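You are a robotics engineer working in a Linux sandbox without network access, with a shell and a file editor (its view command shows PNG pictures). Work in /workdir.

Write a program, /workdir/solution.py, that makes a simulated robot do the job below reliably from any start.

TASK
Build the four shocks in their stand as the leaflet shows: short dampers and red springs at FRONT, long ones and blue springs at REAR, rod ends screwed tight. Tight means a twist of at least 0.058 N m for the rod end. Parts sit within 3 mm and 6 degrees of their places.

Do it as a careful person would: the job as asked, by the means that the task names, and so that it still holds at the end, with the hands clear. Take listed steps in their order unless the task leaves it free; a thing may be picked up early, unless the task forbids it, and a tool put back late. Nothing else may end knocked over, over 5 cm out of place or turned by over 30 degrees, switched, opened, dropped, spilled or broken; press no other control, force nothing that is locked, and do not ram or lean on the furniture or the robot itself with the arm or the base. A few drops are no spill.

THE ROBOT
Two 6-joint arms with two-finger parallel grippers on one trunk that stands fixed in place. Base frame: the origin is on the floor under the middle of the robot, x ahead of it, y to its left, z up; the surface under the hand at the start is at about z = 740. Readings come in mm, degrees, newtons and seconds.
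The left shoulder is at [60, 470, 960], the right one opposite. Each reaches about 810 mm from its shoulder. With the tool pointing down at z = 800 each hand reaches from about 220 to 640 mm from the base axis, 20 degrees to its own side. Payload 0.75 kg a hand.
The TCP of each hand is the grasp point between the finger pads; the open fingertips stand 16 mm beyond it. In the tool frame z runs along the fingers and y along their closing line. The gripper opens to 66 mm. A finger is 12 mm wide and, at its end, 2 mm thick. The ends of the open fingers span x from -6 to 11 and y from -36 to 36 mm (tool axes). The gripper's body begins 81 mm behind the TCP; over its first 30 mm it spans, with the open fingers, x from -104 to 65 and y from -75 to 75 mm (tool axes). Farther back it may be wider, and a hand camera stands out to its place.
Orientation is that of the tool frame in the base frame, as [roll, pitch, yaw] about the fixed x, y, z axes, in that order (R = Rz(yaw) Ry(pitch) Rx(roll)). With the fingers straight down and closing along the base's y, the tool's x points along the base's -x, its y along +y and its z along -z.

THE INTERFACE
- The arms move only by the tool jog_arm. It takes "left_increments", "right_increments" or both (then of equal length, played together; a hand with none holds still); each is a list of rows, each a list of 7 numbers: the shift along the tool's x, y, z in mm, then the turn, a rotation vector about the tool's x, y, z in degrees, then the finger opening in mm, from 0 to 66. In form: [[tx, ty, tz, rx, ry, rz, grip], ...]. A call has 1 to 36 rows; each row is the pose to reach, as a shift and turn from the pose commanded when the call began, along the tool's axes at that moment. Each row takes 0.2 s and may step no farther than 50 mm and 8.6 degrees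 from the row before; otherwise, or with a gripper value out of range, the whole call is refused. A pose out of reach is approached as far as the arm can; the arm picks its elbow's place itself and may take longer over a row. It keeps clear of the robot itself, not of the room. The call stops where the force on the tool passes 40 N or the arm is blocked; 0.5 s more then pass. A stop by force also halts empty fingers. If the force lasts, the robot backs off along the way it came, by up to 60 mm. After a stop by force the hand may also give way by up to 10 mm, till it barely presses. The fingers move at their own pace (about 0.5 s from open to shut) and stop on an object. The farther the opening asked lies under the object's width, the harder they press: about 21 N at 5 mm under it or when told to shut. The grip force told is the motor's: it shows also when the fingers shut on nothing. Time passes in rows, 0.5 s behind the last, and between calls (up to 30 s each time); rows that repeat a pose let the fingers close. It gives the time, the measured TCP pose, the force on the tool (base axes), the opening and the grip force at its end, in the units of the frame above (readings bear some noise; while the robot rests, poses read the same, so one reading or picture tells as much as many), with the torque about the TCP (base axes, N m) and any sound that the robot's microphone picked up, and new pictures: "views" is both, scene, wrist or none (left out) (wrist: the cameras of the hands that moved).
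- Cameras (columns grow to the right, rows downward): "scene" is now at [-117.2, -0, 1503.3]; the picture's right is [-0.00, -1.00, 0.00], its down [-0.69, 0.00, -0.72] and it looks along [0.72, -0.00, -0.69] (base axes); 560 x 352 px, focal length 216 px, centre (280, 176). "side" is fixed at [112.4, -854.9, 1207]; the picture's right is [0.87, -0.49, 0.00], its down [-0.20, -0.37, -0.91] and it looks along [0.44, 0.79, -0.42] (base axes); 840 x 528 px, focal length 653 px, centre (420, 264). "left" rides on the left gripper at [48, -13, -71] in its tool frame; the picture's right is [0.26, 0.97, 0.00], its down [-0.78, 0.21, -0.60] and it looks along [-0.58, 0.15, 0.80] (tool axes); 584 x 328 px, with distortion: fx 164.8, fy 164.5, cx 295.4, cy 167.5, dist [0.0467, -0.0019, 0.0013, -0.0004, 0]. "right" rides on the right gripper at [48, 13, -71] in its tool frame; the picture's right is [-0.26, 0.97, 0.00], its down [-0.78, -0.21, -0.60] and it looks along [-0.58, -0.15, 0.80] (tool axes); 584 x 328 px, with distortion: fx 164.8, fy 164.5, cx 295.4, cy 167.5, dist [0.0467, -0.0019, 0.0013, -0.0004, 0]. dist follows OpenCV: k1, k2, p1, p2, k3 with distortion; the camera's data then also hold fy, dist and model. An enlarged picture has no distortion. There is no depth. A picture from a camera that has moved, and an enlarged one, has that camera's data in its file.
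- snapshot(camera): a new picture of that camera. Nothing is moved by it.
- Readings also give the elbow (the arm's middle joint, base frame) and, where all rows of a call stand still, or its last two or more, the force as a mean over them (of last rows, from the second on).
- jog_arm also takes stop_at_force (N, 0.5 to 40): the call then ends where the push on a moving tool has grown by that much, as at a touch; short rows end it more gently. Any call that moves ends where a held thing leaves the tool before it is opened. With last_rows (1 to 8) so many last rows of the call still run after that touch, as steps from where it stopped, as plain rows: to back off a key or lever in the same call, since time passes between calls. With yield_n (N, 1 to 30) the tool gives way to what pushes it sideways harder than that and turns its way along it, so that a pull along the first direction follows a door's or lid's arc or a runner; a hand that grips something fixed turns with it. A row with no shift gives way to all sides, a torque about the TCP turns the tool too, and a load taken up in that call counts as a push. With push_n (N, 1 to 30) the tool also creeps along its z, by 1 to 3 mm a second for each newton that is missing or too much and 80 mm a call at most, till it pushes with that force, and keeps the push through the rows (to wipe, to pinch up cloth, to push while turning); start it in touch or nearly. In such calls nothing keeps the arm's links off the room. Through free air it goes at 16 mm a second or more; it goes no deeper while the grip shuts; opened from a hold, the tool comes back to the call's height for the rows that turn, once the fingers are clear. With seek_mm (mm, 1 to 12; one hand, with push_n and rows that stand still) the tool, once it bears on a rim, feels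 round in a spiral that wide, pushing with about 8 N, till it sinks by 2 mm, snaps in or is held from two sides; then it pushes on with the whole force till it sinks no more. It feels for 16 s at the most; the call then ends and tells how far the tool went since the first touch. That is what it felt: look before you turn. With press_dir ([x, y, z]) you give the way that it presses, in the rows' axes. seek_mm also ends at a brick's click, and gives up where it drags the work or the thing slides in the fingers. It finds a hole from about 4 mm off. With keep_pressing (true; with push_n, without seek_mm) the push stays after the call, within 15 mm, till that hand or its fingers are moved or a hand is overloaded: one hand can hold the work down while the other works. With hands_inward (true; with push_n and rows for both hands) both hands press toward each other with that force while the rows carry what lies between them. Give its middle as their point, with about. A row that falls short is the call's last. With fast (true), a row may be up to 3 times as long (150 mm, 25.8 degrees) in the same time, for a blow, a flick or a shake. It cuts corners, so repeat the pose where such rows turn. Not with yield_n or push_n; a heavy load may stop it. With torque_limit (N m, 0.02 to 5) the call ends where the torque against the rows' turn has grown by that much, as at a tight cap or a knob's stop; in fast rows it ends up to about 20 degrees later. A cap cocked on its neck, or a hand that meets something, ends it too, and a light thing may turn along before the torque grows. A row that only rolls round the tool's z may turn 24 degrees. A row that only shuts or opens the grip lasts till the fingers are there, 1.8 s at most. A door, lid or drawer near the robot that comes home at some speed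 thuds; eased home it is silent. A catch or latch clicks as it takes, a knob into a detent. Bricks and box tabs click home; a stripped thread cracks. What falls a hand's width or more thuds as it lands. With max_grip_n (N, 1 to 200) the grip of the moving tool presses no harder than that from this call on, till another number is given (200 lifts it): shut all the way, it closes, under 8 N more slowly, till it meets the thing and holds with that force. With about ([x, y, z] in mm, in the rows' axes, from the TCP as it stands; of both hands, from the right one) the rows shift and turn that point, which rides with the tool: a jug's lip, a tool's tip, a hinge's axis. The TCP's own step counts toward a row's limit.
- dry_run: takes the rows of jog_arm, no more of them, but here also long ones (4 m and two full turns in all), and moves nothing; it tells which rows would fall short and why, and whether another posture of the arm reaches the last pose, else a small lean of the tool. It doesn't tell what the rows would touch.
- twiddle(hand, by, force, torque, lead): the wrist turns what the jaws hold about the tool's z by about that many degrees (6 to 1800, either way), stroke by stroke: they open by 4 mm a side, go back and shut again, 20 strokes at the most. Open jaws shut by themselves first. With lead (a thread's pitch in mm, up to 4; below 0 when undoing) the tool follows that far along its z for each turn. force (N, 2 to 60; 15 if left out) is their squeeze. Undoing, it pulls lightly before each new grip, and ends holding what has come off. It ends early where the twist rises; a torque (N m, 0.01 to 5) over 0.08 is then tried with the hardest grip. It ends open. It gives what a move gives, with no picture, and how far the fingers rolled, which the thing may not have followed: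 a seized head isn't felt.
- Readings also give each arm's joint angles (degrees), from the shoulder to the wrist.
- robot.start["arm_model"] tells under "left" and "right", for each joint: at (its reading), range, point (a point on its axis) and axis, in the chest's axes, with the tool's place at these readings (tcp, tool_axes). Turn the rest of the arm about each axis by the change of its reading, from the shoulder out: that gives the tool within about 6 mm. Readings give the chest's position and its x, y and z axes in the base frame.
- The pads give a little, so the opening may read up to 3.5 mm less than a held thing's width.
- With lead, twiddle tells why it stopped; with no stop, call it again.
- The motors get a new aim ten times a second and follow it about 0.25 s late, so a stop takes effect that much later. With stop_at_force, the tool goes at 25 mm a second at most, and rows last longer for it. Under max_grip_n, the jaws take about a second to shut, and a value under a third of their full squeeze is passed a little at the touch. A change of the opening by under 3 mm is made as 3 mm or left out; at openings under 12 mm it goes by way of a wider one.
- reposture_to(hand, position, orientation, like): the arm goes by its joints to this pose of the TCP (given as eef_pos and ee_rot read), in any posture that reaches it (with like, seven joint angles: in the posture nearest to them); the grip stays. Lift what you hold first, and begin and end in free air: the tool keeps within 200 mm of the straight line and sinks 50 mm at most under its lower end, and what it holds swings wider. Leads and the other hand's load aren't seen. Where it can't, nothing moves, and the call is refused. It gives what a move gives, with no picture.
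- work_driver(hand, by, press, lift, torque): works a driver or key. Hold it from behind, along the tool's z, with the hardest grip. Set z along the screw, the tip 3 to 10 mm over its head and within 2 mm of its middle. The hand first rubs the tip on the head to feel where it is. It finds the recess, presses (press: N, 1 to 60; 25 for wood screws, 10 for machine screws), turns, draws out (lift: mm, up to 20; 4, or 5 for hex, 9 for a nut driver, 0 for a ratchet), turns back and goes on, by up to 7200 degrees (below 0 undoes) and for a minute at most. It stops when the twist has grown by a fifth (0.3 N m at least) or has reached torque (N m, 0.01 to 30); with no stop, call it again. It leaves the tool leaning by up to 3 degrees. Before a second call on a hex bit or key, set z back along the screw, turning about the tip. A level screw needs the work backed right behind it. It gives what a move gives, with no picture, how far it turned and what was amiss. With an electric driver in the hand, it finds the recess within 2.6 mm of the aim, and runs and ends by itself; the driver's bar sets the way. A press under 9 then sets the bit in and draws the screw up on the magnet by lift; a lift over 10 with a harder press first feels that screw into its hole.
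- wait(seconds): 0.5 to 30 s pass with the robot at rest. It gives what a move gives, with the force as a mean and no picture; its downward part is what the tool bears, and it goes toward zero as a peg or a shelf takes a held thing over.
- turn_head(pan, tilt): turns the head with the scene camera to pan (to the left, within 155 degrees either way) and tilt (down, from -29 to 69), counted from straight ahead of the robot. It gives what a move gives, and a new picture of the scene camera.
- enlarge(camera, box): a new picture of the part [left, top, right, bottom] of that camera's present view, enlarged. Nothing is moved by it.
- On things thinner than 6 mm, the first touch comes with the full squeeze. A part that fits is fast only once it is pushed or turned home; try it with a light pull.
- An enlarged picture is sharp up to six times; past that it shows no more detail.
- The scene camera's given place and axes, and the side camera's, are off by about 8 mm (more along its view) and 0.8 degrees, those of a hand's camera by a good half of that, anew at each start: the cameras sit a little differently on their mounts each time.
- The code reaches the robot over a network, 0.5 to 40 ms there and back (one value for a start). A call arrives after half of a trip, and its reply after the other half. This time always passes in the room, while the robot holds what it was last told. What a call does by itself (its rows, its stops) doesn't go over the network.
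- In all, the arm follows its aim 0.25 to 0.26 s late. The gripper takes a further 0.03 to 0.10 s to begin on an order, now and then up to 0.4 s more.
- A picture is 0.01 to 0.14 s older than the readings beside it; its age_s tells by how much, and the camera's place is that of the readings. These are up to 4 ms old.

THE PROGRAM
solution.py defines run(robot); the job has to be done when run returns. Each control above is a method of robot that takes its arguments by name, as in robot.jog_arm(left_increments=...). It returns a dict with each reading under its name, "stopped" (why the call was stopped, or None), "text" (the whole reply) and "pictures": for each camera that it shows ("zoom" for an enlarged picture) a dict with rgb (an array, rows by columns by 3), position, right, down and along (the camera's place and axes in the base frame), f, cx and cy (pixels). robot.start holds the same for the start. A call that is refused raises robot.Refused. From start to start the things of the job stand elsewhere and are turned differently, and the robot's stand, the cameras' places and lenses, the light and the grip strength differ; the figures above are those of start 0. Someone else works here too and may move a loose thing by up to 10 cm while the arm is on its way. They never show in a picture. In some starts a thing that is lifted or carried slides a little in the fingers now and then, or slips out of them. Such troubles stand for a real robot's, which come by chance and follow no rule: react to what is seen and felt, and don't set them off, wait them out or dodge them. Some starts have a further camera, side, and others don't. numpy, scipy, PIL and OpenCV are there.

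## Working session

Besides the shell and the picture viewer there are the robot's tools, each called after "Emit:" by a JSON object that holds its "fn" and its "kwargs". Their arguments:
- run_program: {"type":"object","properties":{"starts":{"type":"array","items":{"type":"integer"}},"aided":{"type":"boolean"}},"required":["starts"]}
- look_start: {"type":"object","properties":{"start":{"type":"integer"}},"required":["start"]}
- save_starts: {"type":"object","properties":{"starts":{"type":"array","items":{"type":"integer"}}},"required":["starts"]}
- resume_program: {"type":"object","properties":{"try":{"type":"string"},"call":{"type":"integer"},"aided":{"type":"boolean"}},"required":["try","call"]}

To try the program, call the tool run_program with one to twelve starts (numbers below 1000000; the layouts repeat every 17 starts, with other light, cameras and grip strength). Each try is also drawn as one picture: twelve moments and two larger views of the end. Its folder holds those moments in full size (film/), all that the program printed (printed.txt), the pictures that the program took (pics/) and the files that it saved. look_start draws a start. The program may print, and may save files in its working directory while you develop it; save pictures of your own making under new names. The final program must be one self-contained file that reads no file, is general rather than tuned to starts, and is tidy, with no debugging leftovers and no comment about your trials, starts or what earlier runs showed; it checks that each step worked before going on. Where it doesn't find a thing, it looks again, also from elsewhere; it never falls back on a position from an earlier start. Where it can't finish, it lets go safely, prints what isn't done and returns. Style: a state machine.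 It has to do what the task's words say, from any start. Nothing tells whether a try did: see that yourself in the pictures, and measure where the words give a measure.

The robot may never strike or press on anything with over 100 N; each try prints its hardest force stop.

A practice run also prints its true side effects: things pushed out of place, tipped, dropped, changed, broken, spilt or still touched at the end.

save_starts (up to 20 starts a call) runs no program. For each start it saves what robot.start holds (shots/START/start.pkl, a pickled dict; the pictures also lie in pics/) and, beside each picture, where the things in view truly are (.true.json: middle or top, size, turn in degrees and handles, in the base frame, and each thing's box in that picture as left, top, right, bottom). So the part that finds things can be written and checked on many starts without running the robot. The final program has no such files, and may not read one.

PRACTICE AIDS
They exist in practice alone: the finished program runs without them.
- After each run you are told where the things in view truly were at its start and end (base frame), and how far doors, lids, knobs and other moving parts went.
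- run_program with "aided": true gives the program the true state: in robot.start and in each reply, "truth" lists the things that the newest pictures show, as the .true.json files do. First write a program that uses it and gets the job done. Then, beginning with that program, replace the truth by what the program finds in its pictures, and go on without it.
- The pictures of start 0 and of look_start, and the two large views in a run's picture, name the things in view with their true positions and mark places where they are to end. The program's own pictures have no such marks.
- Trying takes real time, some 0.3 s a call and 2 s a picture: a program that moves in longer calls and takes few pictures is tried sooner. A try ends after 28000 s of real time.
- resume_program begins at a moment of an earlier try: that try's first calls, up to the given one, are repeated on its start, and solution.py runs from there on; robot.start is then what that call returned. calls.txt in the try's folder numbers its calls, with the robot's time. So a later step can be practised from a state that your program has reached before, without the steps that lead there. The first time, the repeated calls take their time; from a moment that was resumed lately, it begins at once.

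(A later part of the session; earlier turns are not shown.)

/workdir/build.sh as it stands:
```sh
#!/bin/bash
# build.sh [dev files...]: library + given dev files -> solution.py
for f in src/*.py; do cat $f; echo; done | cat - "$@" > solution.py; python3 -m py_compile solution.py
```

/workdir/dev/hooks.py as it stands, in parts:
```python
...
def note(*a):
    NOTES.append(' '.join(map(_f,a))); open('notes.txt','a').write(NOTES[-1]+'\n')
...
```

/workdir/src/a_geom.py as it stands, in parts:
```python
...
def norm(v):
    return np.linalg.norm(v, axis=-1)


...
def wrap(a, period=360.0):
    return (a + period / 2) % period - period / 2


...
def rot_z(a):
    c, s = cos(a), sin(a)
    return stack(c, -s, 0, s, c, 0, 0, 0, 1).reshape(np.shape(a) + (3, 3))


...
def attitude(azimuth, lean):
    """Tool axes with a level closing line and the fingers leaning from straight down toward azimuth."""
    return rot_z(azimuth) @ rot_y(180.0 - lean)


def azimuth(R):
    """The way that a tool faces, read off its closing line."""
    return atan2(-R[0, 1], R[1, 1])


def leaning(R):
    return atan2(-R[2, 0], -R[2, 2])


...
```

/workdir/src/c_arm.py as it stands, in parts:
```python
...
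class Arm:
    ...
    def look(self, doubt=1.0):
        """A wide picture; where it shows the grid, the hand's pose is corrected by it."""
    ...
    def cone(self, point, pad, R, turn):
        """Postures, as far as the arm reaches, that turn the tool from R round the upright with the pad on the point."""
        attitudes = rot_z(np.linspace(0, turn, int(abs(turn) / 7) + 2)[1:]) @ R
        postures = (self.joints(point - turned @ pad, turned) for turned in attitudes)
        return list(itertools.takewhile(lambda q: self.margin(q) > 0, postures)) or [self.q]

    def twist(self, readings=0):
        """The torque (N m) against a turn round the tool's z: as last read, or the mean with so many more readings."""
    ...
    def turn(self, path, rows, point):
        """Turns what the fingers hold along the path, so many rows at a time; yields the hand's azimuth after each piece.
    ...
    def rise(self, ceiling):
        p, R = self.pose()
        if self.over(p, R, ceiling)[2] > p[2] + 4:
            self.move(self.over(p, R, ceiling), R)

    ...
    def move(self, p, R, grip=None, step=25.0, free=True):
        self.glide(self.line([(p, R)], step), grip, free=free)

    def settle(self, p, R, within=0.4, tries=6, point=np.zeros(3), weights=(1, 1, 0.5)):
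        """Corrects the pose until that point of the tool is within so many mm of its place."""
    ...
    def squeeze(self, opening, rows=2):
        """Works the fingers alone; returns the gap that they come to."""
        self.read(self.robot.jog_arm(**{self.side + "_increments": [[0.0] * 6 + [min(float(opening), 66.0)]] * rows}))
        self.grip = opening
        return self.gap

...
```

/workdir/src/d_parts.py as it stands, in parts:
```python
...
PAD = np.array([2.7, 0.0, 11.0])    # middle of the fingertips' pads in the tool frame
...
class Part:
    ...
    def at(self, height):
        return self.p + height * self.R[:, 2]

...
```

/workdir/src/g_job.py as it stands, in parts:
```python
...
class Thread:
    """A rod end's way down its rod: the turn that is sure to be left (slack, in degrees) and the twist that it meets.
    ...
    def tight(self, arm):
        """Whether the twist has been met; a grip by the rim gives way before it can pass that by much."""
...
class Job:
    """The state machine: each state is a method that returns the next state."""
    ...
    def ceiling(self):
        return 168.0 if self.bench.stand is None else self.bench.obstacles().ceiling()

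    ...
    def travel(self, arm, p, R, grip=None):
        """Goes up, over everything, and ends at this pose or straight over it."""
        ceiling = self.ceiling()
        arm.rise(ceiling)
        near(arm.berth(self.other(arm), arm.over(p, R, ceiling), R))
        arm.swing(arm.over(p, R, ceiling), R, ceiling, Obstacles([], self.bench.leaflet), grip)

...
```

```bash
cd /workdir && cat runs/085_start130/notes.txt | cut -c1-160 | head -90; grep '^T' runs/082_start130/notes.txt | cut -c1-140 | head -60
```

```text
HOP e(505,-133) R -145/25>83/25#3 c1 @1550
T before e881/-55/0 c862/78/0 s822/60/0 d813/-94/0 -0.002
T 38 38.1 35  | 43:0.01 | 49:0.04 | 55:0.03 | 61:0.04 | 66:0.01 | 72:0.03
T 38 38.1 -35  | 67:-0.03 | 61:-0.03 | 55:-0.02 | 49:-0.03 | 44:-0.01 | 37:-0.04
T 0 24.3 35 
T    43:-0.00 e881/-49/1 c862/85/1 s822/67/1 d813/-87/1
T    48:-0.10 e881/-45/1 c862/89/1 s822/70/1 d813/-84/1
T    54:-0.10 e881/-45/1 c862/90/0 s822/71/0 d813/-84/1
T    60:-0.12 e881/-44/0 c862/92/0 s822/72/0 d813/-84/0
T    66:-0.15 e881/-44/0 c862/92/0 s822/73/0 d813/-84/0
T    72:-0.08 e881/-44/0 c862/93/0 s822/73/0 d813/-84/0
T 0 24.0 -35 
T    67:-0.00 e882/-49/1 c862/87/1 s822/68/1 d813/-89/1
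T    61:0.00 e882/-55/1 c862/82/1 s822/62/1 d813/-95/1
T    56:0.11 e882/-56/1 c862/80/1 s822/61/1 d813/-96/1
T    50:0.07 e881/-55/0 c862/80/0 s822/61/0 d813/-95/0
T    44:0.08 e881/-56/0 c862/79/0 s822/60/0 d813/-96/0
T    38:0.10 e882/-57/1 c862/77/1 s822/59/1 d814/-96/1
T after e881/-54/0 c862/80/0 s822/61/0 d813/-93/0
HOP e(505,-77) R -145/25>90/25#2 c1 @1728
T before e881/-54/0 c862/107/0 s822/-38/0 d813/-94/0 -0.027
T 38 38.1 -35  | 39:0.01 | 34:-0.04 | 28:-0.02 | 22:-0.02 | 16:-0.02 | 10:-0.01
T 38 38.1 35  | 16:-0.02 | 22:0.02 | 27:0.01 | 33:0.01 | 39:0.01 | 45:0.03
T 0 24.3 -35 
T    40:-0.03 e881/-53/1 c862/107/1 s822/-38/1 d813/-94/1
T    34:0.14 e882/-56/1 c862/104/1 s822/-41/1 d813/-96/1
T    28:0.14 e882/-57/2 c862/102/1 s822/-43/1 d813/-97/1
T    23:0.16 e882/-57/1 c862/101/1 s822/-44/1 d813/-97/1
T    17:0.12 e882/-56/1 c862/101/1 s822/-44/1 d813/-96/1
T    11:0.08 e881/-56/0 c862/101/0 s822/-44/0 d813/-96/0
T 0 23.7 35 
T    16:0.01 e882/-50/0 c862/106/0 s822/-38/0 d813/-90/0
T    21:-0.03 e882/-45/0 c862/112/0 s822/-33/0 d813/-85/0
T    27:-0.07 e882/-44/0 c862/112/0 s822/-32/0 d813/-85/0
T    33:-0.05 e882/-45/0 c862/112/0 s822/-32/0 d814/-85/0
T    39:-0.08 e882/-44/1 c862/114/1 s822/-31/1 d814/-84/1
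T    44:-0.13 e883/-43/1 c864/115/1 s824/-30/1 d815/-84/1
T after e881/-49/0 c862/110/0 s822/-35/0 d813/-89/0
T 2100 az -31 g 7.5 tw -0.044 net -0.03 e866/150/0 c846/69/0 s814/9/0 d806/-91/0
T 2107 az -37 g 7.5 tw -0.038 net -0.01 e866/143/0 c846/66/0 s814/6/0 d806/-94/0
T 2114 az -44 g 7.5 tw -0.068 net -0.04 e867/136/0 c847/66/0 s815/6/0 d807/-94/0
T 2120 az -50 g 7.5 tw -0.044 net -0.02 e866/130/1 c846/66/1 s814/6/1 d805/-94/1
T 2127 az -57 g 7.5 tw -0.046 net -0.03 e866/123/1 c846/66/1 s814/6/1 d805/-94/1
T 2133 az -64 g 7.5 tw -0.011 net -0.04 e866/117/1 c846/65/1 s814/6/1 d805/-94/1
T 2140 az -70 g 7.5 tw -0.043 net -0.06 e866/110/1 c846/65/1 s814/6/1 d805/-94/1
T 2146 az -77 g 7.5 tw -0.005 net -0.02 e866/104/1 c846/65/1 s814/6/1 d805/-94/1
T 2153 az -83 g 7.2 tw 0.048 net 0.04 e866/97/1 c846/65/1 s814/6/1 d805/-94/1
T 2160 az -90 g 7.2 tw 0.029 net 0.01 e866/90/1 c846/65/1 s814/6/1 d805/-94/1
T 2164 az -4 g 12.6 tw -0.002 net 0.02 e866/87/1 c846/65/1 s814/6/1 d805/-94/1
T 2170 az -11 g 12.6 tw 0.007 net 0.04 e866/80/1 c846/64/1 s814/5/1 d805/-94/1
T 2177 az -17 g 12.6 tw 0.029 net 0.05 e866/74/1 c846/64/1 s814/5/1 d805/-94/1
T 2184 az -24 g 12.6 tw 0.058 net 0.12 e866/67/1 c846/63/1 s814/5/1 d805/-94/1
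T 2190 az -30 g 12.6 tw 0.028 net 0.07 e866/61/1 c846/63/1 s814/5/1 d805/-94/1
T 2197 az -37 g 12.6 tw 0.064 net 0.07 e866/54/1 c846/63/1 s814/5/1 d805/-94/1
T 2203 az -44 g 12.6 tw 0.033 net 0.04 e866/48/1 c846/62/1 s814/4/1 d806/-94/1
T 2210 az -50 g 12.9 tw 0.023 net 0.05 e866/41/1 c846/61/1 s814/4/1 d805/-95/1
T 2216 az -56 g 12.9 tw 0.053 net 0.06 e866/35/1 c846/61/1 s814/4/1 d805/-95/1
T 2223 az -63 g 12.9 tw 0.064 net 0.09 e866/29/1 c846/60/1 s814/3/1 d805/-95/1
T 2229 az -70 g 12.9 tw 0.043 net 0.05 e866/22/1 c846/60/1 s814/3/1 d805/-95/1
T 2236 az -76 g 12.9 tw 0.071 net 0.10 e865/16/0 c846/59/0 s814/2/0 d805/-95/0
T 2243 az -83 g 12.9 tw 0.069 net 0.12 e865/9/1 c846/58/1 s814/2/1 d805/-95/1
T 2249 az -89 g 12.9 tw 0.080 net 0.11 e865/3/1 c846/58/1 s814/2/1 d805/-96/1
T 2253 az -3 g 7.5 tw 0.023 net 0.10 e866/0/0 c846/62/0 s814/2/0 d805/-96/0
T 2259 az -10 g 7.5 tw 0.044 net 0.15 e866/-7/0 c846/61/0 s814/2/0 d806/-96/0
T 2266 az -16 g 7.5 tw 0.122 net 0.19 e866/-14/0 c846/60/0 s814/1/0 d806/-96/0
T 2273 az -23 g 7.5 tw 0.059 net 0.19 e866/-21/0 c846/60/0 s815/1/0 d806/-96/0
T 2279 az -30 g 7.5 tw 0.106 net 0.21 e866/-27/0 c846/59/0 s814/0/0 d806/-96/0
T 2286 az -36 g 7.5 tw 0.038 net 0.16 e866/-34/0 c847/58/0 s815/0/0 d806/-96/0
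T 2293 az -43 g 7.5 tw 0.066 net 0.18 e866/-40/0 c847/58/0 s815/0/0 d806/-96/0
T 2299 az -50 g 7.5 tw 0.123 net 0.26 e865/-46/1 c846/57/1 s814/-1/1 d805/-96/1
T 2306 az -56 g 7.5 tw 0.107 net 0.24 e865/-53/1 c846/56/1 s814/-1/1 d805/-96/1
T 2312 az -63 g 7.5 tw 0.103 net 0.23 e865/-59/1 c846/56/1 s814/-2/1 d805/-97/1
T 2319 az -69 g 7.5 tw 0.146 net 0.24 e865/-65/0 c846/55/0 s814/-2/0 d805/-97/0
T 2325 az -76 g 7.8 tw 0.159 net 0.28 e865/-72/0 c846/54/0 s814/-2/0 d805/-97/0
T 2332 az -82 g 7.8 tw 0.152 net 0.27 e865/-78/0 c846/53/0 s814/-3/0 d805/-97/0
T 2100 az 59 g 7.8 tw -0.009 net 0.00 e866/58/0 c847/176/0 s815/116/0 d806/-94/0
T 2107 az 52 g 7.8 tw -0.018 net -0.01 e866/52/0 c847/176/0 s815/116/0 d806/-94/0
T 2113 az 46 g 7.8 tw -0.003 net 0.00 e866/46/0 c846/176/0 s814/116/0 d805/-94/0
T 2120 az 40 g 7.8 tw -0.004 net -0.01 e866/40/1 c846/176/1 s814/116/1 d805/-94/1
T 2127 az 33 g 7.8 tw 0.009 net 0.02 e866/33/1 c846/176/1 s814/116/1 d805/-94/1
T 2133 az 26 g 7.8 tw 0.019 net 0.02 e866/26/0 c846/176/0 s814/115/0 d805/-94/0
T 2140 az 20 g 7.8 tw 0.008 net 0.01 e865/20/0 c846/176/0 s814/115/0 d805/-94/0
T 2146 az 13 g 7.8 tw 0.019 net 0.02 e865/14/0 c846/175/0 s814/115/0 d805/-94/0
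T 2153 az 7 g 7.8 tw 0.023 net 0.05 e865/7/0 c846/175/0 s814/115/0 d805/-94/0
T 2160 az 0 g 7.8 tw 0.043 net 0.06 e865/1/0 c846/175/0 s814/115/0 d805/-94/0
T 2164 az 86 g 12.6 tw 0.040 net 0.03 e865/-5/0 c846/175/0 s814/115/0 d805/-94/0
T 2170 az 79 g 12.6 tw 0.051 net 0.08 e865/-11/0 c846/174/0 s814/115/0 d805/-94/0
T 2177 az 73 g 12.6 tw 0.033 net 0.04 e865/-17/0 c846/174/0 s814/115/0 d805/-94/0
T 2184 az 66 g 12.6 tw 0.070 net 0.10 e865/-24/0 c846/174/0 s814/114/0 d805/-94/0
T 2190 az 60 g 12.6 tw 0.026 net 0.03 e865/-30/0 c846/173/1 s814/114/1 d805/-94/1
T 2197 az 53 g 12.6 tw 0.048 net 0.06 e865/-36/0 c846/173/0 s814/114/0 d805/-94/0
T 2203 az 46 g 12.6 tw 0.030 net 0.05 e865/-43/0 c846/172/0 s814/114/0 d805/-95/0
T 2210 az 40 g 12.6 tw 0.047 net 0.10 e865/-49/1 c846/172/1 s814/113/1 d805/-95/1
T 2216 az 33 g 12.6 tw 0.062 net 0.07 e865/-55/1 c846/171/1 s814/113/1 d805/-95/1
T 2223 az 27 g 12.9 tw 0.037 net 0.08 e865/-62/0 c846/171/0 s814/113/0 d805/-95/0
T 2230 az 20 g 12.9 tw 0.064 net 0.06 e865/-68/0 c846/170/0 s814/112/0 d805/-95/0
T 2236 az 13 g 12.9 tw 0.065 net 0.12 e865/-74/0 c846/169/0 s814/112/0 d805/-95/0
T 2243 az 7 g 12.9 tw 0.090 net 0.14 e865/-81/0 c846/169/0 s814/111/0 d805/-95/0
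```

```bash
cd /workdir && cat > dev/t86.py <<'EOF'
def things(side,p):
    t=DEV['robot'].snapshot(camera=side).get('truth') or []
    return {x['name'].split()[-1][0]:x for x in t if norm(np.array(x['centre'][:2])-p[:2])<15 and x['centre'][2]>800}
def rel(T): return 'e%d c%d s%d d%d'%(wrap(T['e']['yaw']-T['d']['yaw']),wrap(T['c']['yaw']-T['d']['yaw']),wrap(T['s']['yaw']-T['d']['yaw']),T['d']['yaw']) if len(T)>3 else '?'
TARGETS=[2146,2158,2175,2195]; DEV['k']=0
Thread.tight=lambda self,arm: 2206-self.slack>TARGETS[DEV['k']]
def _inspect(self):
    arm,part,grasp,goal,slot=self.hop[1:6]
    cup=self.bench.shocks[slot][-2]; point=cup.at(6.5)
    R0=goal.R@grasp; a=azimuth(R0)-65; lean=leaning(R0); R=attitude(a,lean)
    th=self.threads[slot]
    note('T theta %.0f'%(2206-th.slack),'twists',' '.join('%.2f'%t for t in th.twists[-5:]))
    self.travel(arm,point-R@PAD,R,38); arm.look(); arm.move(point+35*Z-R@PAD,R); arm.look(); arm.settle(point-R@PAD,R,0.8,4)
    T0=things(arm.side,point); note('T before',rel(T0))
    arm.squeeze(0); now=a
    for way in (42,-42):
        path=arm.cone(point-1*Z,PAD,attitude(now,lean),way); now+=way; out=[]
        for facing in arm.turn(path,1,point):
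            out.append('%.0f:%.2f '%(facing,arm.twist(4))+rel(things(arm.side,point)))
        note('T',arm.gap,way,' | '.join(out))
    arm.squeeze(38); T=things(arm.side,point); note('T after',rel(T)); arm.rise(self.ceiling())
    th.slack+=wrap(T['e']['yaw']-T['d']['yaw']-T0['e']['yaw']+T0['d']['yaw'])
    part.R=rot_z(T['e']['yaw'])
    DEV['k']+=1
    if DEV['k']<len(TARGETS): return self.screw
    DEV['k']=0; self.bench.tight[slot]=True
    return self.survey
Job.inspect=_inspect
EOF
printf "UNTIL=999\nRESUME='/workdir/runs/071_start130/ck19.pkl'\n" > dev/opt.py; ./build.sh dev/hooks.py dev/opt.py dev/t86.py
```

```text
(no output)
```

Emit:
{"fn": "resume_program", "kwargs": {"try": "071_start130", "call": 1550, "aided": true}}

```text
start 130: the program ran to its end; ended at 3672 s after 2181 calls; force stops 0; side effects: none; picture: runs/086_start130/film.png
truly, at the start (base frame, mm): short damper middle [614.0, 229.0, 801.0], turned -116.0 degrees; red spring middle [397.0, 123.0, 769.0], turned -67.0 degrees; spring cup middle [607.0, -5.0, 747.0], turned 79.0 degrees; short damper middle [642.0, 321.0, 801.0], turned -109.0 degrees; red spring middle [456.0, 287.0, 769.0], turned -18.0 degrees; spring cup middle [552.0, -263.0, 747.0], turned 71.0 degrees; long damper middle [628.0, 275.0, 809.0], turned -102.0 degrees; blue spring middle [362.0, 68.0, 777.0], turned 1.0 degrees; spring cup middle [581.0, -151.0, 747.0], turned -105.0 degrees; long damper middle [599.0, 183.0, 809.0], turned -95.0 degrees; blue spring middle [432.0, 200.0, 777.0], turned 113.0 degrees; spring cup middle [355.0, -157.0, 747.0], turned -175.0 degrees; rod end middle [561.0, -217.0, 745.0], turned 158.0 degrees; rod end middle [459.0, -273.0, 766.0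], turned -81.0 degrees; rod end middle [467.0, -314.0, 766.0], turned -71.0 degrees; rod end middle [475.0, -355.0, 766.0], turned -61.0 degrees
truly, at the end (base frame, mm): short damper middle [505.0, -22.0, 805.0], turned -94.0 degrees; red spring middle [504.0, 34.0, 814.0], turned 7.0 degrees; spring cup middle [505.0, 34.0, 846.0], turned 42.0 degrees; short damper middle [505.0, 34.0, 805.0], turned -93.0 degrees; red spring middle [505.0, -22.0, 814.0], turned 106.0 degrees; spring cup middle [505.0, -134.0, 862.0], turned 78.0 degrees; long damper middle [491.0, -65.0, 818.0], turned -93.0 degrees; blue spring middle [488.0, -63.0, 826.0], turned -35.0 degrees; spring cup middle [505.0, -22.0, 846.0], turned 166.0 degrees; long damper middle [505.0, -134.0, 813.0], turned -94.0 degrees; blue spring middle [505.0, -134.0, 822.0], turned 60.0 degrees; spring cup middle [479.0, -54.0, 864.0], turned 108.0 degrees; rod end middle [505.0, -22.0, 865.0], turned -31.0 degrees; rod end middle [505.0, -134.0, 881.0], turned -55.0 degrees; rod end middle [505.0, 34.0, 865.0], turned 53.0 degrees; rod end middle [475.0, -49.0, 882.0], turned -51.0 degrees
Not done: shock 3 from the front lacks its spring, cup, rod end.
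hops 25 calls 3731 1397 s cpu 84 mem 463 [] [] []
```

```bash
cd /workdir && cut -c1-330 runs/086_start130/notes.txt | grep -v '^ ' | head -90
```

```text
HOP 19 e(419,-70) L -60/35>0/35#0 c2 @1550
sight 1.0 1.0 (0.0,-0.0,-0.3) (0.0,-0.0,0.6)
reach 0.70
grip 12.6
carried 12.6
watch 82.5 260.0 10.1 0.00
gauge 0.69 0.92 (-2.2,-2.2,-0.6) (-6.5,5.8,-2.6)
gauge 0.78 0.91 (-0.0,0.2,-0.1) (0.4,0.9,2.0)
wide 0.85
depth 2.0 15:(0.1,-0.6,2.5)(0.6,-0.4,-2.0)
first (-0.6,-1.4,0.4) 12.6
screwed 22 59.1 4 2 -1 -3 -1 -2 0 1 -2 -1 1 
T theta 2147 twists 0.00 0.01 -0.02 -0.01 0.01
T before e-163 c127 s89 d-90
T 24.0 42 -59:0.03 e-162 c132 s93 d-88 | -53:0.03 e-163 c140 s101 d-90 | -47:0.03 e-163 c146 s108 d-90 | -41:0.03 e-163 c150 s112 d-88 | -35:0.03 e-163 c157 s119 d-89 | -29:0.01 e-163 c163 s124 d-88 | -23:0.04 e-163 c169 s130 d-88
T 24.0 -42 -29:-0.03 e-163 c165 s127 d-90 | -35:-0.03 e-163 c160 s122 d-91 | -41:-0.03 e-163 c153 s114 d-90 | -47:-0.05 e-163 c147 s109 d-90 | -53:-0.03 e-163 c143 s104 d-92 | -59:-0.06 e-163 c137 s99 d-92 | -65:-0.05 e-163 c131 s93 d-92
T after e-163 c131 s93 d-92
screwed 0 44.2 4 2 -1 -3 -1 -2 0 1 -2 -1 1 5 1 0 
T theta 2162 twists -0.01 0.01 0.05 0.01 0.00
T before e-177 c130 s92 d-93
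T 24.0 42 -59:0.05 e-177 c133 s95 d-89 | -53:0.02 e-176 c138 s100 d-88 | -47:0.03 e-176 c143 s105 d-87 | -41:0.01 e-177 c149 s111 d-87 | -35:0.04 e-177 c157 s119 d-89 | -29:0.03 e-177 c162 s123 d-87 | -23:0.03 e-177 c167 s129 d-87
T 24.0 -42 -29:-0.02 e-176 c166 s127 d-91 | -35:-0.04 e-176 c161 s122 d-92 | -41:-0.03 e-177 c154 s115 d-91 | -47:-0.06 e-177 c149 s110 d-92 | -53:-0.05 e-177 c142 s103 d-91 | -59:-0.04 e-177 c138 s99 d-93 | -65:0.03 e-177 c131 s92 d-92
T after e-176 c132 s93 d-93
screwed 0 27.5 4 2 -1 -3 -1 -2 0 1 -2 -1 1 5 1 0 1 0 -2 
T theta 2178 twists 0.01 0.00 0.01 0.00 -0.02
T before e165 c132 s93 d-92
T 24.0 42 -59:0.04 e165 c136 s98 d-90 | -53:0.01 e165 c140 s102 d-88 | -47:-0.00 e165 c145 s107 d-87 | -41:0.01 e165 c151 s113 d-87 | -35:0.00 e165 c158 s120 d-88 | -29:-0.02 e165 c163 s125 d-87 | -23:-0.00 e165 c170 s132 d-88
T 24.0 -42 -29:-0.02 e165 c169 s132 d-93 | -35:-0.05 e165 c163 s126 d-93 | -41:-0.04 e165 c157 s120 d-93 | -47:-0.02 e165 c151 s114 d-93 | -53:-0.01 e165 c145 s108 d-93 | -59:-0.03 e165 c139 s102 d-93 | -65:-0.03 e165 c133 s96 d-93
T after e165 c133 s96 d-93
screwed 0 9.6 4 2 -1 -3 -1 -2 0 1 -2 -1 1 5 1 0 1 0 -2 -1 -2 -1 
T theta 2196 twists 0.00 -0.02 -0.01 -0.02 -0.01
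T before e147 c135 s97 d-94
T 23.7 42 -59:0.04 e147 c135 s97 d-87 | -53:0.00 e147 c140 s102 d-86 | -47:-0.01 e147 c146 s108 d-86 | -41:-0.01 e147 c152 s114 d-86 | -35:-0.02 e147 c157 s120 d-86 | -29:-0.03 e147 c165 s128 d-87 | -23:-0.03 e147 c170 s133 d-86
T 23.7 -42 -29:-0.03 e147 c170 s133 d-92 | -35:-0.00 e147 c166 s129 d-94 | -41:-0.00 e147 c160 s123 d-94 | -47:-0.04 e147 c154 s117 d-94 | -53:0.02 e147 c148 s112 d-94 | -59:-0.02 e147 c142 s106 d-94 | -65:-0.04 e147 c136 s100 d-94
T after e146 c135 s100 d-93
HOP 20 e_(563,-210) R 67/10>60/10(355,0)_ c37 @2325
sight 0.99 0.99 (0.3,0.3,-0.5) (-0.0,-0.0,0.8)
reach 0.70
grip 12.6
carried 12.6
wide -1.3
laid 0.09
open 37.8
gone []
search 2 []
HOP 21 e_(355,-1) L 60/-40>-120/55(355,70) c24 @2387
sight 0.99 0.98 (-0.0,0.0,-0.6) (0.0,0.0,0.4)
reach 0.39
grip 12.9
carried 12.9
watch 127.5 150.0 9.7 0.00
gauge 0.87 0.98 (-0.0,1.9,0.6) (0.5,-1.1,-2.0)
wide 0.84
depth 0.91 29:(-0.3,-1.1,1.4)(0.4,-1.3,-0.9)
open 37.8
check 0.93 0.99 (-2.3,-1.0,-2.5) (-0.8,-0.6,1.4)
HOP 22 e(352,68) R 60/25>90/25#1 c9 @2437
sight 1.0 1.0 (1.3,-2.3,-0.0) (-0.0,0.0,-4.1)
reach 0.59
grip 12.6
carried 12.6
watch 0.00 260.0 9.9 0.00
gauge 1.00 1.0 (-0.3,1.1,1.0) (0.9,1.3,0.5)
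wide -1.3
depth 1.3 18:(0.2,1.0,1.2)(3.6,1.3,-1.3)
first (0.4,-0.2,0.7) 12.6
screwed 22 59.6 -1 1 0 1 1 5 -1 2 0 -2 1 
T theta 2146 twists -0.01 0.02 0.00 -0.02 0.01
T before e108 c-93 s-153 d-94
T 23.7 42 31:0.01 e108 c-93 s-153 d-88 | 37:-0.07 e107 c-93 s-153 d-84 | 43:-0.01 e108 c-93 s-152 d-86 | 48:-0.17 e107 c-92 s-152 d-83 | 54:-0.17 e112 c-87 s-148 d-84 | 60:-0.20 e117 c-82 s-142 d-84 | 66:-0.15 e122 c-76 s-136 d-84
T 23.7 -42 61:-0.02 e122 c-76 s-137 d-89 | 55:0.03 e121 c-77 s-137 d-94 | 50:0.14 e120 c-79 s-139 d-96 | 44:0.15 e116 c-84 s-144 d-97 | 38:0.23 e111 c-89 s-149 d-97 | 32:0.26 e107 c-95 s-155 d-97 | 26:0.21 e103 c-100 s-159 d-97
T after e103 c-100 s-159 d-92
screwed 0 44.2 -1 1 0 1 1 5 -1 2 0 -2 1 5 6 
T theta 2162 twists 0.00 -0.02 0.01 0.05 0.06
T before e94 c-100 s-160 d-93
T 23.7 42 31:0.02 e94 c-100 s-160 d-87 | 37:-0.03 e94 c-101 s-160 d-85 | 42:-0.15 e94 c-100 s-159 d-83 | 48:-0.16 e98 c-95 s-155 d-83 | 54:-0.15 e103 c-89 s-150 d-83 | 60:-0.13 e109 c-84 s-144 d-83 | 66:-0.18 e114 c-78 s-138 d-83
T 23.7 -42 61:-0.01 e114 c-78 s-138 d-88 | 55:0.03 e114 c-78 s-138 d-94 | 50:0.13 e113 c-79 s-139 d-97 | 44:0.14 e109 c-84 s-144 d-97 | 38:0.20 e105 c-89 s-149 d-97 | 32:0.21 e101 c-95 s-154 d-97 | 26:0.15 e97 c-100 s-159 d-97
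T after e97 c-99 s-159 d-92
screwed 0 28.7 -1 1 0 1 1 5 -1 2 0 -2 1 5 6 6 5 6 
T theta 2177 twists 0.05 0.06 0.06 0.05 0.06
T before e81 c-100 s-160 d-94
T 24.0 42 31:0.01 e80 c-101 s-160 d-88 | 37:-0.00 e81 c-100 s-159 d-86 | 42:-0.11 e81 c-99 s-158 d-84 | 48:-0.20 e82 c-97 s-157 d-83 | 54:-0.11 e82 c-97 s-157 d-83 | 61:-0.08 e82 c-97 s-157 d-84 | 67:-0.05 e82 c-96 s-156 d-85
T 23.7 -42 61:-0.02 e82 c-96 s-156 d-91 | 56:0.08 e82 c-97 s-157 d-96 | 50:0.11 e82 c-97 s-157 d-96 | 43:0.08 e82 c-98 s-157 d-96 | 37:0.05 e82 c-98 s-158 d-94 | 32:0.14 e83 c-98 s-158 d-97 | 26:0.18 e82 c-99 s-159 d-97
T after e82 c-99 s-159 d-92
screwed 0 5.0 -1 1 0 1 1 5 -1 2 0 -2 1 5 6 6 5 6 5 5 8 7 
T theta 2201 twists 0.06 0.05 0.05 0.08 0.07
T before e61 c-100 s-160 d-94
T 24.0 42 31:0.02 e61 c-100 s-160 d-87 | 37:-0.02 e61 c-100 s-159 d-86 | 42:-0.13 e62 c-99 s-159 d-84 | 48:-0.15 e62 c-98 s-158 d-83 | 54:-0.16 e63 c-97 s-157 d-84 | 61:-0.07 e63 c-97 s-157 d-84 | 66:-0.04 e63 c-96 s-156 d-85
T 23.7 -42 61:-0.00 e63 c-96 s-156 d-91 | 55:0.06 e63 c-97 s-157 d-96 | 50:0.14 e62 c-98 s-158 d-96 | 44:0.11 e62 c-98 s-158 d-96 | 37:0.06 e62 c-99 s-159 d-95 | 31:0.10 e63 c-99 s-159 d-96 | 26:0.21 e62 c-100 s-160 d-97
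T after e63 c-100 s-160 d-94
```

View /workdir/runs/086_start130/film.png

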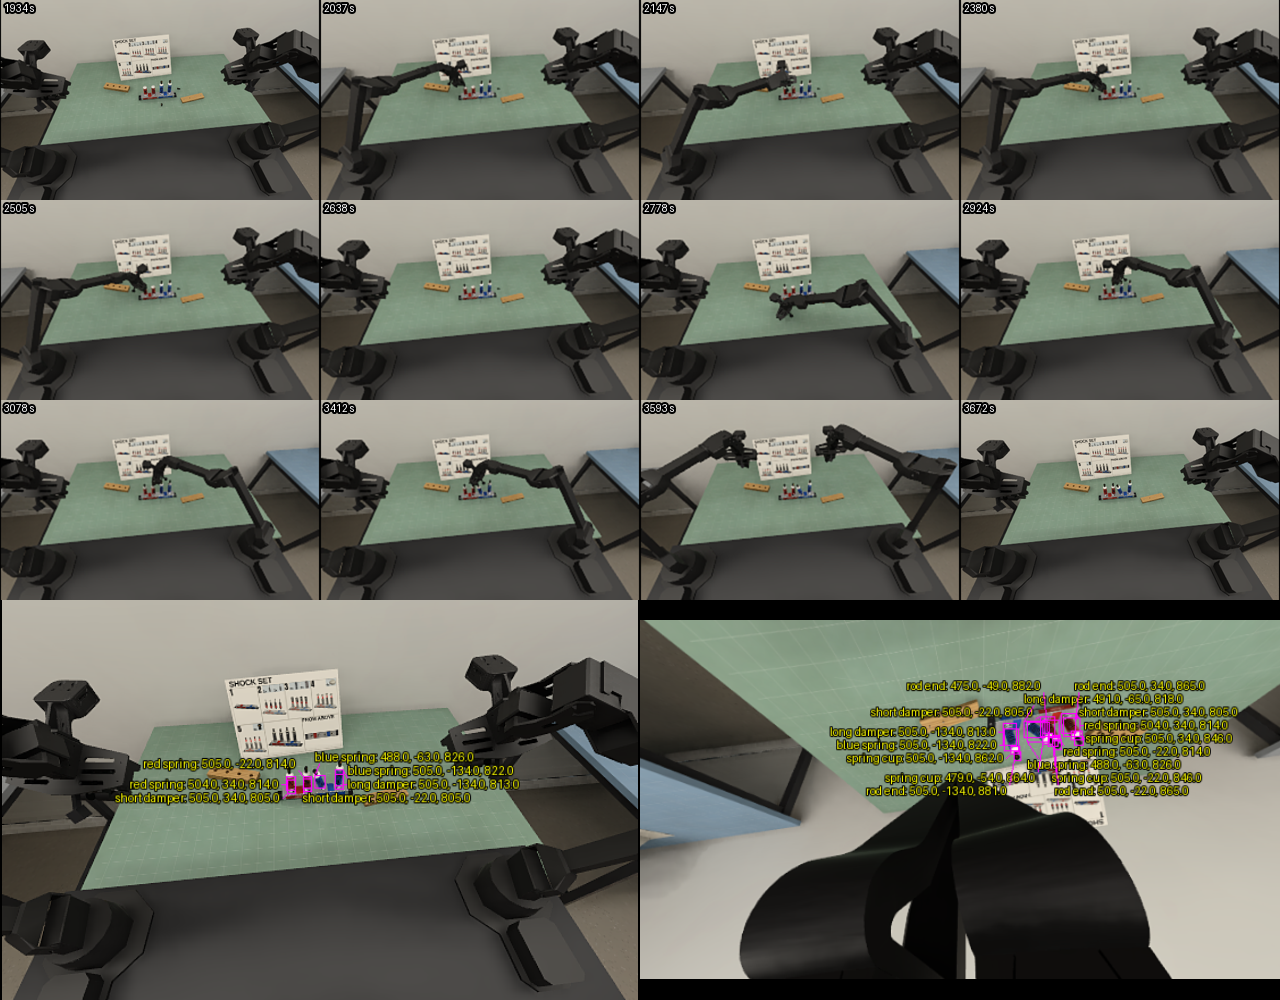

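```bash
cd /workdir && cat dev/t81.py; grep -v '^ ' runs/081_start141/notes.txt | cut -c1-200 | tail -75
```

```text
def tru(robot,side):
    t=robot.snapshot(camera=side).get('truth') or []
    return [(x['centre'][2],x['yaw'],x['tilt']) for x in t if x['name']=='rod end' and x['centre'][2]>850]
_feel=Thread.feel
def _fl(self,arm,turned):
    _feel(self,arm,turned)
    if self.slack<260:
        note('T','%.0f'%(2206-self.slack),'az %.0f'%azimuth(arm.pose()[1]),'gap',arm.gap,'tw %.3f'%arm.twist(7),'net %.3f'%(self.twists[-1] if self.twists else 0),tru(DEV['robot'],arm.side))
Thread.feel=_fl
Thread.tight=lambda self,arm: self.slack<-320
Job.hooked=lambda self: False
Job.inspect=lambda self: None
def _choose2(self):
    self.hops+=1
    if self.hops>12: return None
    self.hop=self.planner().next_hop('rod end'); note('HOP',self.hops,describe(self.hop)); return self.pick
Job.choose=_choose2
T 2063 az 7 gap 12.5 tw -0.043 net 0.000 [(882.0, 97.0, 0)]
T 2069 az 0 gap 12.5 tw 0.017 net 0.000 [(882.0, 90.0, 0)]
T 2074 az 86 gap 7.4 tw -0.043 net 0.000 [(882.0, 85.0, 0)]
T 2080 az 79 gap 7.4 tw -0.018 net 0.032 [(882.0, 78.0, 0)]
T 2087 az 73 gap 7.4 tw -0.014 net 0.049 [(882.0, 72.0, 0)]
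T 2094 az 66 gap 7.4 tw -0.047 net -0.011 [(882.0, 66.0, 0)]
T 2100 az 60 gap 7.4 tw -0.059 net -0.051 [(882.0, 59.0, 0)]
T 2107 az 53 gap 7.0 tw -0.040 net -0.002 [(882.0, 52.0, 0)]
T 2113 az 46 gap 7.0 tw -0.050 net -0.034 [(882.0, 46.0, 0)]
T 2120 az 40 gap 7.0 tw -0.010 net -0.016 [(882.0, 40.0, 1)]
T 2126 az 33 gap 7.0 tw -0.003 net -0.001 [(882.0, 33.0, 1)]
T 2133 az 27 gap 7.0 tw -0.025 net -0.014 [(882.0, 26.0, 1)]
T 2140 az 20 gap 7.0 tw 0.046 net 0.091 [(882.0, 20.0, 1)]
T 2146 az 14 gap 7.0 tw 0.012 net 0.039 [(881.0, 13.0, 0)]
T 2153 az 7 gap 7.0 tw 0.023 net 0.051 [(881.0, 7.0, 0)]
T 2159 az 0 gap 7.0 tw 0.040 net 0.042 [(881.0, 1.0, 0)]
T 2164 az 86 gap 12.5 tw 0.014 net 0.079 [(882.0, -4.0, 1)]
T 2170 az 80 gap 12.5 tw 0.013 net 0.095 [(882.0, -10.0, 0)]
T 2176 az 74 gap 12.9 tw 0.186 net 0.290 [(882.0, -13.0, 0)]
T 2183 az 67 gap 13.3 tw 0.162 net 0.297 [(882.0, -13.0, 0)]
T 2189 az 60 gap 14.0 tw 0.148 net 0.300 [(883.0, -12.0, 0)]
T 2196 az 53 gap 14.0 tw 0.098 net 0.204 [(883.0, -11.0, 1)]
T 2203 az 47 gap 14.0 tw 0.069 net 0.139 [(883.0, -10.0, 1)]
T 2209 az 40 gap 13.7 tw 0.059 net 0.107 [(881.0, -9.0, 0)]
T 2216 az 33 gap 13.3 tw -0.014 net 0.007 [(881.0, -8.0, 0)]
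T 2223 az 27 gap 12.5 tw -0.031 net -0.003 [(881.0, -7.0, 0)]
T 2230 az 20 gap 9.4 tw -0.097 net -0.115 [(881.0, 8.0, 1)]
T 2236 az 13 gap 9.0 tw -0.022 net -0.018 [(881.0, 4.0, 1)]
T 2243 az 7 gap 9.0 tw 0.013 net 0.031 [(881.0, -1.0, 1)]
T 2249 az 1 gap 8.6 tw 0.028 net 0.065 [(881.0, -4.0, 1)]
T 2253 az 86 gap 12.5 tw 0.023 net 0.075 [(882.0, -4.0, 0)]
T 2260 az 80 gap 12.5 tw 0.035 net 0.110 [(882.0, -10.0, 0)]
T 2266 az 74 gap 12.9 tw 0.179 net 0.305 [(882.0, -13.0, 0)]
T 2272 az 67 gap 13.3 tw 0.169 net 0.300 [(883.0, -13.0, 0)]
T 2279 az 61 gap 14.0 tw 0.151 net 0.285 [(883.0, -12.0, 0)]
T 2286 az 54 gap 14.0 tw 0.092 net 0.178 [(883.0, -11.0, 1)]
T 2293 az 47 gap 14.0 tw 0.050 net 0.079 [(883.0, -10.0, 1)]
T 2300 az 40 gap 13.7 tw 0.043 net 0.063 [(881.0, -9.0, 1)]
T 2306 az 33 gap 7.0 tw -0.050 net -0.037 [(882.0, 32.0, 2)]
T 2313 az 26 gap 7.0 tw -0.052 net -0.050 [(882.0, 26.0, 3)]
T 2320 az 20 gap 7.0 tw -0.033 net -0.046 [(882.0, 19.0, 3)]
T 2326 az 13 gap 7.0 tw -0.004 net 0.009 [(882.0, 13.0, 3)]
T 2333 az 7 gap 7.0 tw 0.014 net 0.026 [(882.0, 7.0, 3)]
T 2339 az 0 gap 7.0 tw 0.031 net 0.029 [(882.0, 1.0, 3)]
T 2344 az 86 gap 12.5 tw 0.033 net 0.123 [(882.0, -4.0, 0)]
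T 2350 az 80 gap 12.5 tw 0.061 net 0.141 [(882.0, -10.0, 0)]
T 2356 az 73 gap 12.9 tw 0.173 net 0.322 [(882.0, -13.0, 0)]
T 2363 az 67 gap 13.3 tw 0.185 net 0.299 [(882.0, -13.0, 0)]
T 2370 az 60 gap 14.0 tw 0.148 net 0.301 [(883.0, -12.0, 0)]
T 2376 az 53 gap 14.0 tw 0.101 net 0.172 [(883.0, -11.0, 0)]
T 2383 az 47 gap 14.0 tw 0.079 net 0.121 [(884.0, -10.0, 1)]
T 2390 az 40 gap 13.7 tw 0.023 net 0.061 [(881.0, -8.0, 0)]
T 2397 az 33 gap 13.3 tw -0.024 net 0.017 [(881.0, -6.0, 1)]
T 2403 az 26 gap 7.0 tw -0.046 net -0.060 [(882.0, 25.0, 3)]
T 2410 az 20 gap 7.0 tw -0.028 net -0.014 [(882.0, 19.0, 3)]
T 2416 az 14 gap 7.0 tw -0.019 net 0.005 [(882.0, 13.0, 3)]
T 2423 az 7 gap 7.0 tw 0.044 net 0.078 [(882.0, 7.0, 3)]
T 2429 az 0 gap 7.0 tw 0.072 net 0.092 [(882.0, 1.0, 3)]
T 2433 az 86 gap 12.5 tw 0.001 net 0.049 [(882.0, -4.0, 1)]
T 2440 az 80 gap 12.5 tw 0.040 net 0.093 [(882.0, -10.0, 0)]
T 2446 az 74 gap 12.9 tw 0.185 net 0.336 [(882.0, -13.0, 0)]
T 2452 az 67 gap 13.3 tw 0.245 net 0.418 [(883.0, -13.0, 0)]
T 2459 az 60 gap 14.0 tw 0.148 net 0.272 [(883.0, -12.0, 0)]
T 2466 az 54 gap 14.0 tw 0.096 net 0.200 [(884.0, -11.0, 1)]
T 2473 az 47 gap 14.0 tw 0.147 net 0.225 [(884.0, -10.0, 1)]
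T 2480 az 40 gap 13.7 tw 0.029 net 0.069 [(881.0, -8.0, 0)]
T 2486 az 33 gap 13.3 tw -0.021 net -0.004 [(881.0, -7.0, 0)]
T 2493 az 26 gap 9.4 tw -0.095 net -0.110 [(882.0, 13.0, 2)]
T 2500 az 20 gap 8.2 tw -0.084 net -0.083 [(882.0, 13.0, 2)]
T 2506 az 13 gap 7.4 tw -0.042 net -0.033 [(882.0, 12.0, 2)]
T 2513 az 7 gap 7.4 tw -0.018 net -0.010 [(882.0, 7.0, 2)]
T 2519 az 0 gap 7.0 tw 0.022 net 0.031 [(882.0, 2.0, 2)]
T 2523 az 86 gap 12.5 tw 0.021 net 0.087 [(882.0, -2.0, 1)]
T 2530 az 80 gap 12.5 tw 0.001 net 0.051 [(882.0, -8.0, 1)]
screwed 27 -324.0 3 5 -1 -5 0 -3 -2 0 -1 9 4 5 4 8 9 29 30 30 20 14 11 1 0 -12 -2 3 6 8 11 30 30 28 18 8 6 -4 -5 -5 1 3 3 12 14 32 30 30 17 12 6 2 -6 -1 1 8 9 5 9 34 42 27 20 23 7 0 -11 -8 -3 -1 3 9 5
```

```bash
cd /workdir && cat exp/e1.py; grep -h '^screwed' runs/07[89]_*/notes.txt | cut -c9-150
```

```text
import glob,re,numpy as np,sys
rows=[]
for path in sorted(glob.glob('/workdir/runs/0[6-9]*_start*/notes.txt')):
    r=int(path.split('/')[3][:3])
    if r<64 or r in (72,73,74,75,76,77,80,81): continue
    for hop in open(path).read().split('HOP ')[1:]:
        L=hop.split('\n'); k=[i for i,l in enumerate(L) if l.startswith('screwed')]
        if not k or '#' not in L[0]: continue
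        w=L[k[0]].split(); tw=np.array(w[3:],float); slack=float(w[2]); last=L[k[0]+1].split(' | ')[-1]
        g=re.search(r'g([\d.]+)/([\d.]+)',last).groups(); dep=[float(l.split()[1]) for l in L if l.startswith('depth')]
        slot=int(re.search(r'#(\d)',L[0]).group(1)); side=re.search(r'\) ([LR])',L[0]).group(1); lean=int(re.search(r'/(\d+)#',L[0]).group(1))
        rows.append((path.split('/')[3],slot,side,lean,dep[-1] if dep else 0,2206-slack,tw,float(g[0]),float(g[1]),int(w[1])))
print(len(rows))
for r in rows:
    if r[6][-3:].max()>=20 or r[8]>13.2: print(r[0],r[1],r[2],r[3],'d',r[4],'tot %.0f'%r[5],r[9],'g',r[7],r[8],' '.join('%d'%x for x in r[6][-14:]))
for name,sel in (('short',lambda r:r[1]<2),('long',lambda r:r[1]>=2),('L',lambda r:r[2]=='L'),('R',lambda r:r[2]=='R')):
    S=[r for r in rows if sel(r) and r[9]==23]
    M=np.full((len(S),30),np.nan)
    for i,r in enumerate(S): M[i,:len(r[6])]=r[6][:30]
    print(name,len(S),' '.join('%.0f'%x for x in np.nanmedian(M[:,:26],0)))
23 -36.0 3 0 0 -3 3 -4 -1 0 4 2 2 2 1 8 11 7 6 4 14 5 9 7 2 2 8 8 
23 -23.4 7 -1 -5 -4 -3 -3 0 -2 8 -1 2 6 2 1 6 1 2 3 2 3 3 2 19 11 
23 -29.6 0 -1 4 -2 -2 2 8 2 3 2 -2 0 0 -1 5 3 2 0 5 3 8 6 13 8 13 
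23 -3.4 -1 0 0 -1 0 -2 -3 -2 0 1 5 1 5 0 5 10 6 9 7 8 10 
23 -35.6 -1 1 1 -2 2 -5 -3 -2 2 -3 0 4 3 5 5 6 5 4 9 4 5 6 6 9 7 14 
23 -35.5 0 0 -2 -2 -2 0 1 -1 3 0 9 8 15 5 4 7 5 13 1 7 5 9 6 6 26 21 
23 -29.9 -2 3 0 1 -3 -4 1 1 -2 0 3 1 -1 4 4 6 6 5 8 8 6 7 8 10 12 
23 -36.5 -2 0 0 0 2 1 0 2 4 1 4 10 4 1 4 3 5 18 8 5 6 5 6 6 10 15 
23 -3.3 0 0 -1 2 1 0 6 2 2 0 -1 -2 2 3 8 11 9 10 11 12 8 
23 -10.0 2 1 4 0 0 -1 1 1 4 13 5 3 6 0 4 6 5 4 8 8 9 11 
23 -2.8 -2 1 -2 -1 1 0 2 0 -1 -2 -2 -1 -1 5 2 4 8 4 7 15 10 
23 -35.6 0 -2 -2 2 0 3 -1 3 3 4 2 5 6 4 5 5 5 7 1 6 6 6 4 10 8 11 
23 -23.1 0 2 1 3 2 -1 1 0 -1 0 -1 6 3 1 3 5 7 7 6 7 7 11 8 10 
23 -36.2 6 3 3 3 5 7 3 5 6 7 1 9 4 5 7 6 5 5 6 8 11 8 8 12 7 11 
23 -29.5 6 5 5 -1 0 0 5 6 1 7 3 8 7 3 7 8 8 8 8 5 8 6 9 9 12 
23 -29.6 2 2 2 1 -2 1 -3 0 3 1 1 0 5 3 6 5 6 4 7 6 3 8 10 6 13 
23 -35.8 0 2 0 -1 -1 -1 0 -4 -3 1 3 3 -2 2 5 4 5 6 6 7 6 10 6 6 15 12 
23 -30.0 -1 0 0 1 -2 0 2 0 2 -1 2 3 4 5 4 5 5 8 6 8 11 7 9 10 19 
23 -29.8 0 0 5 0 0 -2 -2 1 0 0 5 7 8 2 3 1 6 5 4 5 7 7 8 10 10 
23 -30.3 4 2 2 3 2 1 4 2 -1 0 1 -1 7 8 6 5 4 5 10 8 8 7 7 9 15 
23 -10.0 -1 -1 2 2 -1 1 -2 2 0 0 0 0 1 2 7 6 6 8 8 7 13 17 
23 -3.7 -3 0 -1 1 1 -2 -4 -2 0 2 2 0 9 3 8 8 9 9 6 13 14 
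23 -36.4 0 -3 0 -1 -1 -2 -1 -3 -2 0 -2 1 3 -1 0 1 1 2 3 4 4 5 8 7 9 10 
23 -30.0 -5 -2 0 -2 0 -1 -6 1 1 1 -2 0 0 3 4 8 8 7 6 19 7 4 8 11 14 
23 -3.5 0 0 1 -1 -2 -1 -2 0 5 1 -1 -1 0 3 6 7 7 7 9 4 10 
23 -3.3 0 -1 0 1 1 -1 -3 7 -1 6 0 -1 1 7 6 4 9 7 9 8 8 
23 -10.3 3 1 0 0 2 -2 -2 1 0 3 2 3 6 2 3 8 6 9 8 8 9 9 
23 -16.8 3 0 -1 1 4 -1 0 3 0 0 6 6 5 5 1 8 4 8 5 8 7 15 9 
23 -3.6 -1 2 -2 -1 -1 0 -1 -2 0 -1 1 6 3 1 5 8 4 9 10 9 12 
23 -36.4 2 -4 1 -1 1 -1 -2 -1 -2 -3 -3 -1 4 3 3 7 3 9 7 8 7 9 8 6 8 9 
23 -3.8 -2 1 0 0 -2 3 0 -1 0 -3 0 2 0 4 6 9 7 10 7 5 13 
23 -36.5 1 3 1 1 -1 2 3 1 3 2 1 1 3 5 2 3 5 1 7 10 4 8 6 8 10 13 
23 -36.1 0 -2 -1 -2 -3 -3 1 -1 0 0 4 1 1 3 4 8 16 5 8 6 11 9 7 6 11 13 
23 -23.2 -1 2 0 -1 -2 -2 -1 1 0 1 -1 4 9 6 2 6 6 5 4 6 8 8 16 11 
23 -23.2 -2 1 0 -1 -1 1 -5 0 -1 -1 3 6 3 4 8 9 7 8 9 11 4 9 10 12 
23 -29.8 4 6 -3 -2 -1 -3 -3 1 1 3 4 6 8 5 4 5 1 4 3 7 5 9 12 8 16 
23 -9.7 1 -3 1 1 -1 1 3 0 2 3 4 6 6 11 -1 4 3 7 5 10 7 10 
23 -16.6 1 -5 -6 -2 -1 0 5 -1 -5 -2 3 -1 4 2 0 5 1 2 1 3 6 10 10 
23 -29.7 0 0 -2 -4 -4 -3 1 -1 -2 4 -1 -1 1 0 10 3 4 7 7 3 8 7 6 9 10 
23 -3.4 0 -1 9 -3 4 -2 -5 -1 2 2 -1 2 2 9 15 6 6 9 5 15 10 
23 -2.9 3 8 2 -1 -2 -1 -1 0 -1 1 2 1 7 13 9 7 8 8 9 9 8 
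23 -10.4 -5 -6 -5 -3 -8 -1 -3 -5 -2 -1 -1 -2 1 6 8 6 4 5 3 4 13 14 
23 -10.2 -1 -1 -1 -1 1 0 -1 -1 0 0 2 0 13 3 4 6 6 6 8 5 18 11 
23 -36.1 -1 -1 1 1 1 -2 1 2 -1 0 -1 1 1 6 1 3 3 4 5 6 3 4 6 9 7 13 
23 -3.6 0 1 0 0 0 3 -4 0 0 1 5 0 3 3 10 10 11 8 8 11 6 
23 -23.2 -1 1 1 0 1 -1 -1 0 -2 -1 4 1 6 2 7 6 7 9 8 8 7 8 13 11 
23 -35.3 -1 6 -6 -6 -2 -4 -6 -3 -3 0 4 6 0 7 6 -1 1 0 2 5 0 7 6 10 7 15 
24 -53.6 -4 -4 -4 -2 -5 -4 0 1 0 1 1 4 8 1 20 8 6 5 7 3 4 -4 2 3 2 2 15 3 9 
23 -35.9 -1 0 0 -4 -5 -5 -6 -4 -4 0 -3 -5 0 -1 3 5 7 6 6 12 6 7 6 11 8 12 
23 -16.6 4 0 0 0 -2 0 0 1 0 0 -4 -2 2 3 8 4 7 8 5 8 9 8 9 
23 -3.3 2 3 1 -1 1 0 -1 -1 -3 1 1 4 3 5 8 9 9 11 10 11 10 
23 -3.8 -3 0 3 -1 2 -1 -4 -1 -1 5 4 0 0 4 9 11 9 8 11 7 8 
23 -3.9 2 0 1 1 0 -1 -3 1 7 2 0 1 3 4 10 9 8 8 9 8 11 
23 16.3 1 0 6 0 1 3 -1 0 1 4 1 5 1 8 11 36 37 31 
23 -3.6 3 1 4 4 0 -1 -2 -1 -1 2 0 0 1 2 6 10 6 7 10 10 8 
23 -29.8 5 3 2 8 1 -2 -2 -2 -3 1 -1 -1 -1 3 8 7 9 7 7 7 5 8 3 11 11 
23 -9.7 -3 0 -2 -2 -2 -1 0 1 -1 2 -1 -4 2 3 4 3 5 3 3 6 9 10 
23 -16.7 4 0 -1 3 -2 1 4 1 1 3 1 4 1 3 4 2 7 6 8 8 8 10 10 
23 -16.6 0 1 2 2 -1 -1 -2 0 3 4 2 11 3 5 7 5 7 5 7 5 5 11 14 
23 -16.3 -2 -2 4 0 0 -1 -1 0 -2 -1 2 3 7 4 4 4 2 2 6 5 8 11 13 
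23 -36.2 2 3 1 0 0 2 -3 -4 -1 -1 -1 5 4 3 2 3 7 6 8 7 2 3 8 8 10 10 
23 -16.8 -2 2 -2 8 0 1 0 1 2 -3 1 0 0 2 5 4 3 4 6 6 8 11 13 
23 -17.1 1 1 1 0 -3 -3 -2 1 -3 1 -2 4 7 4 2 7 4 8 10 6 5 11 12 
23 -16.4 -1 3 -1 4 1 2 1 1 -1 0 2 -1 4 4 6 6 3 5 5 7 13 8 12 
```

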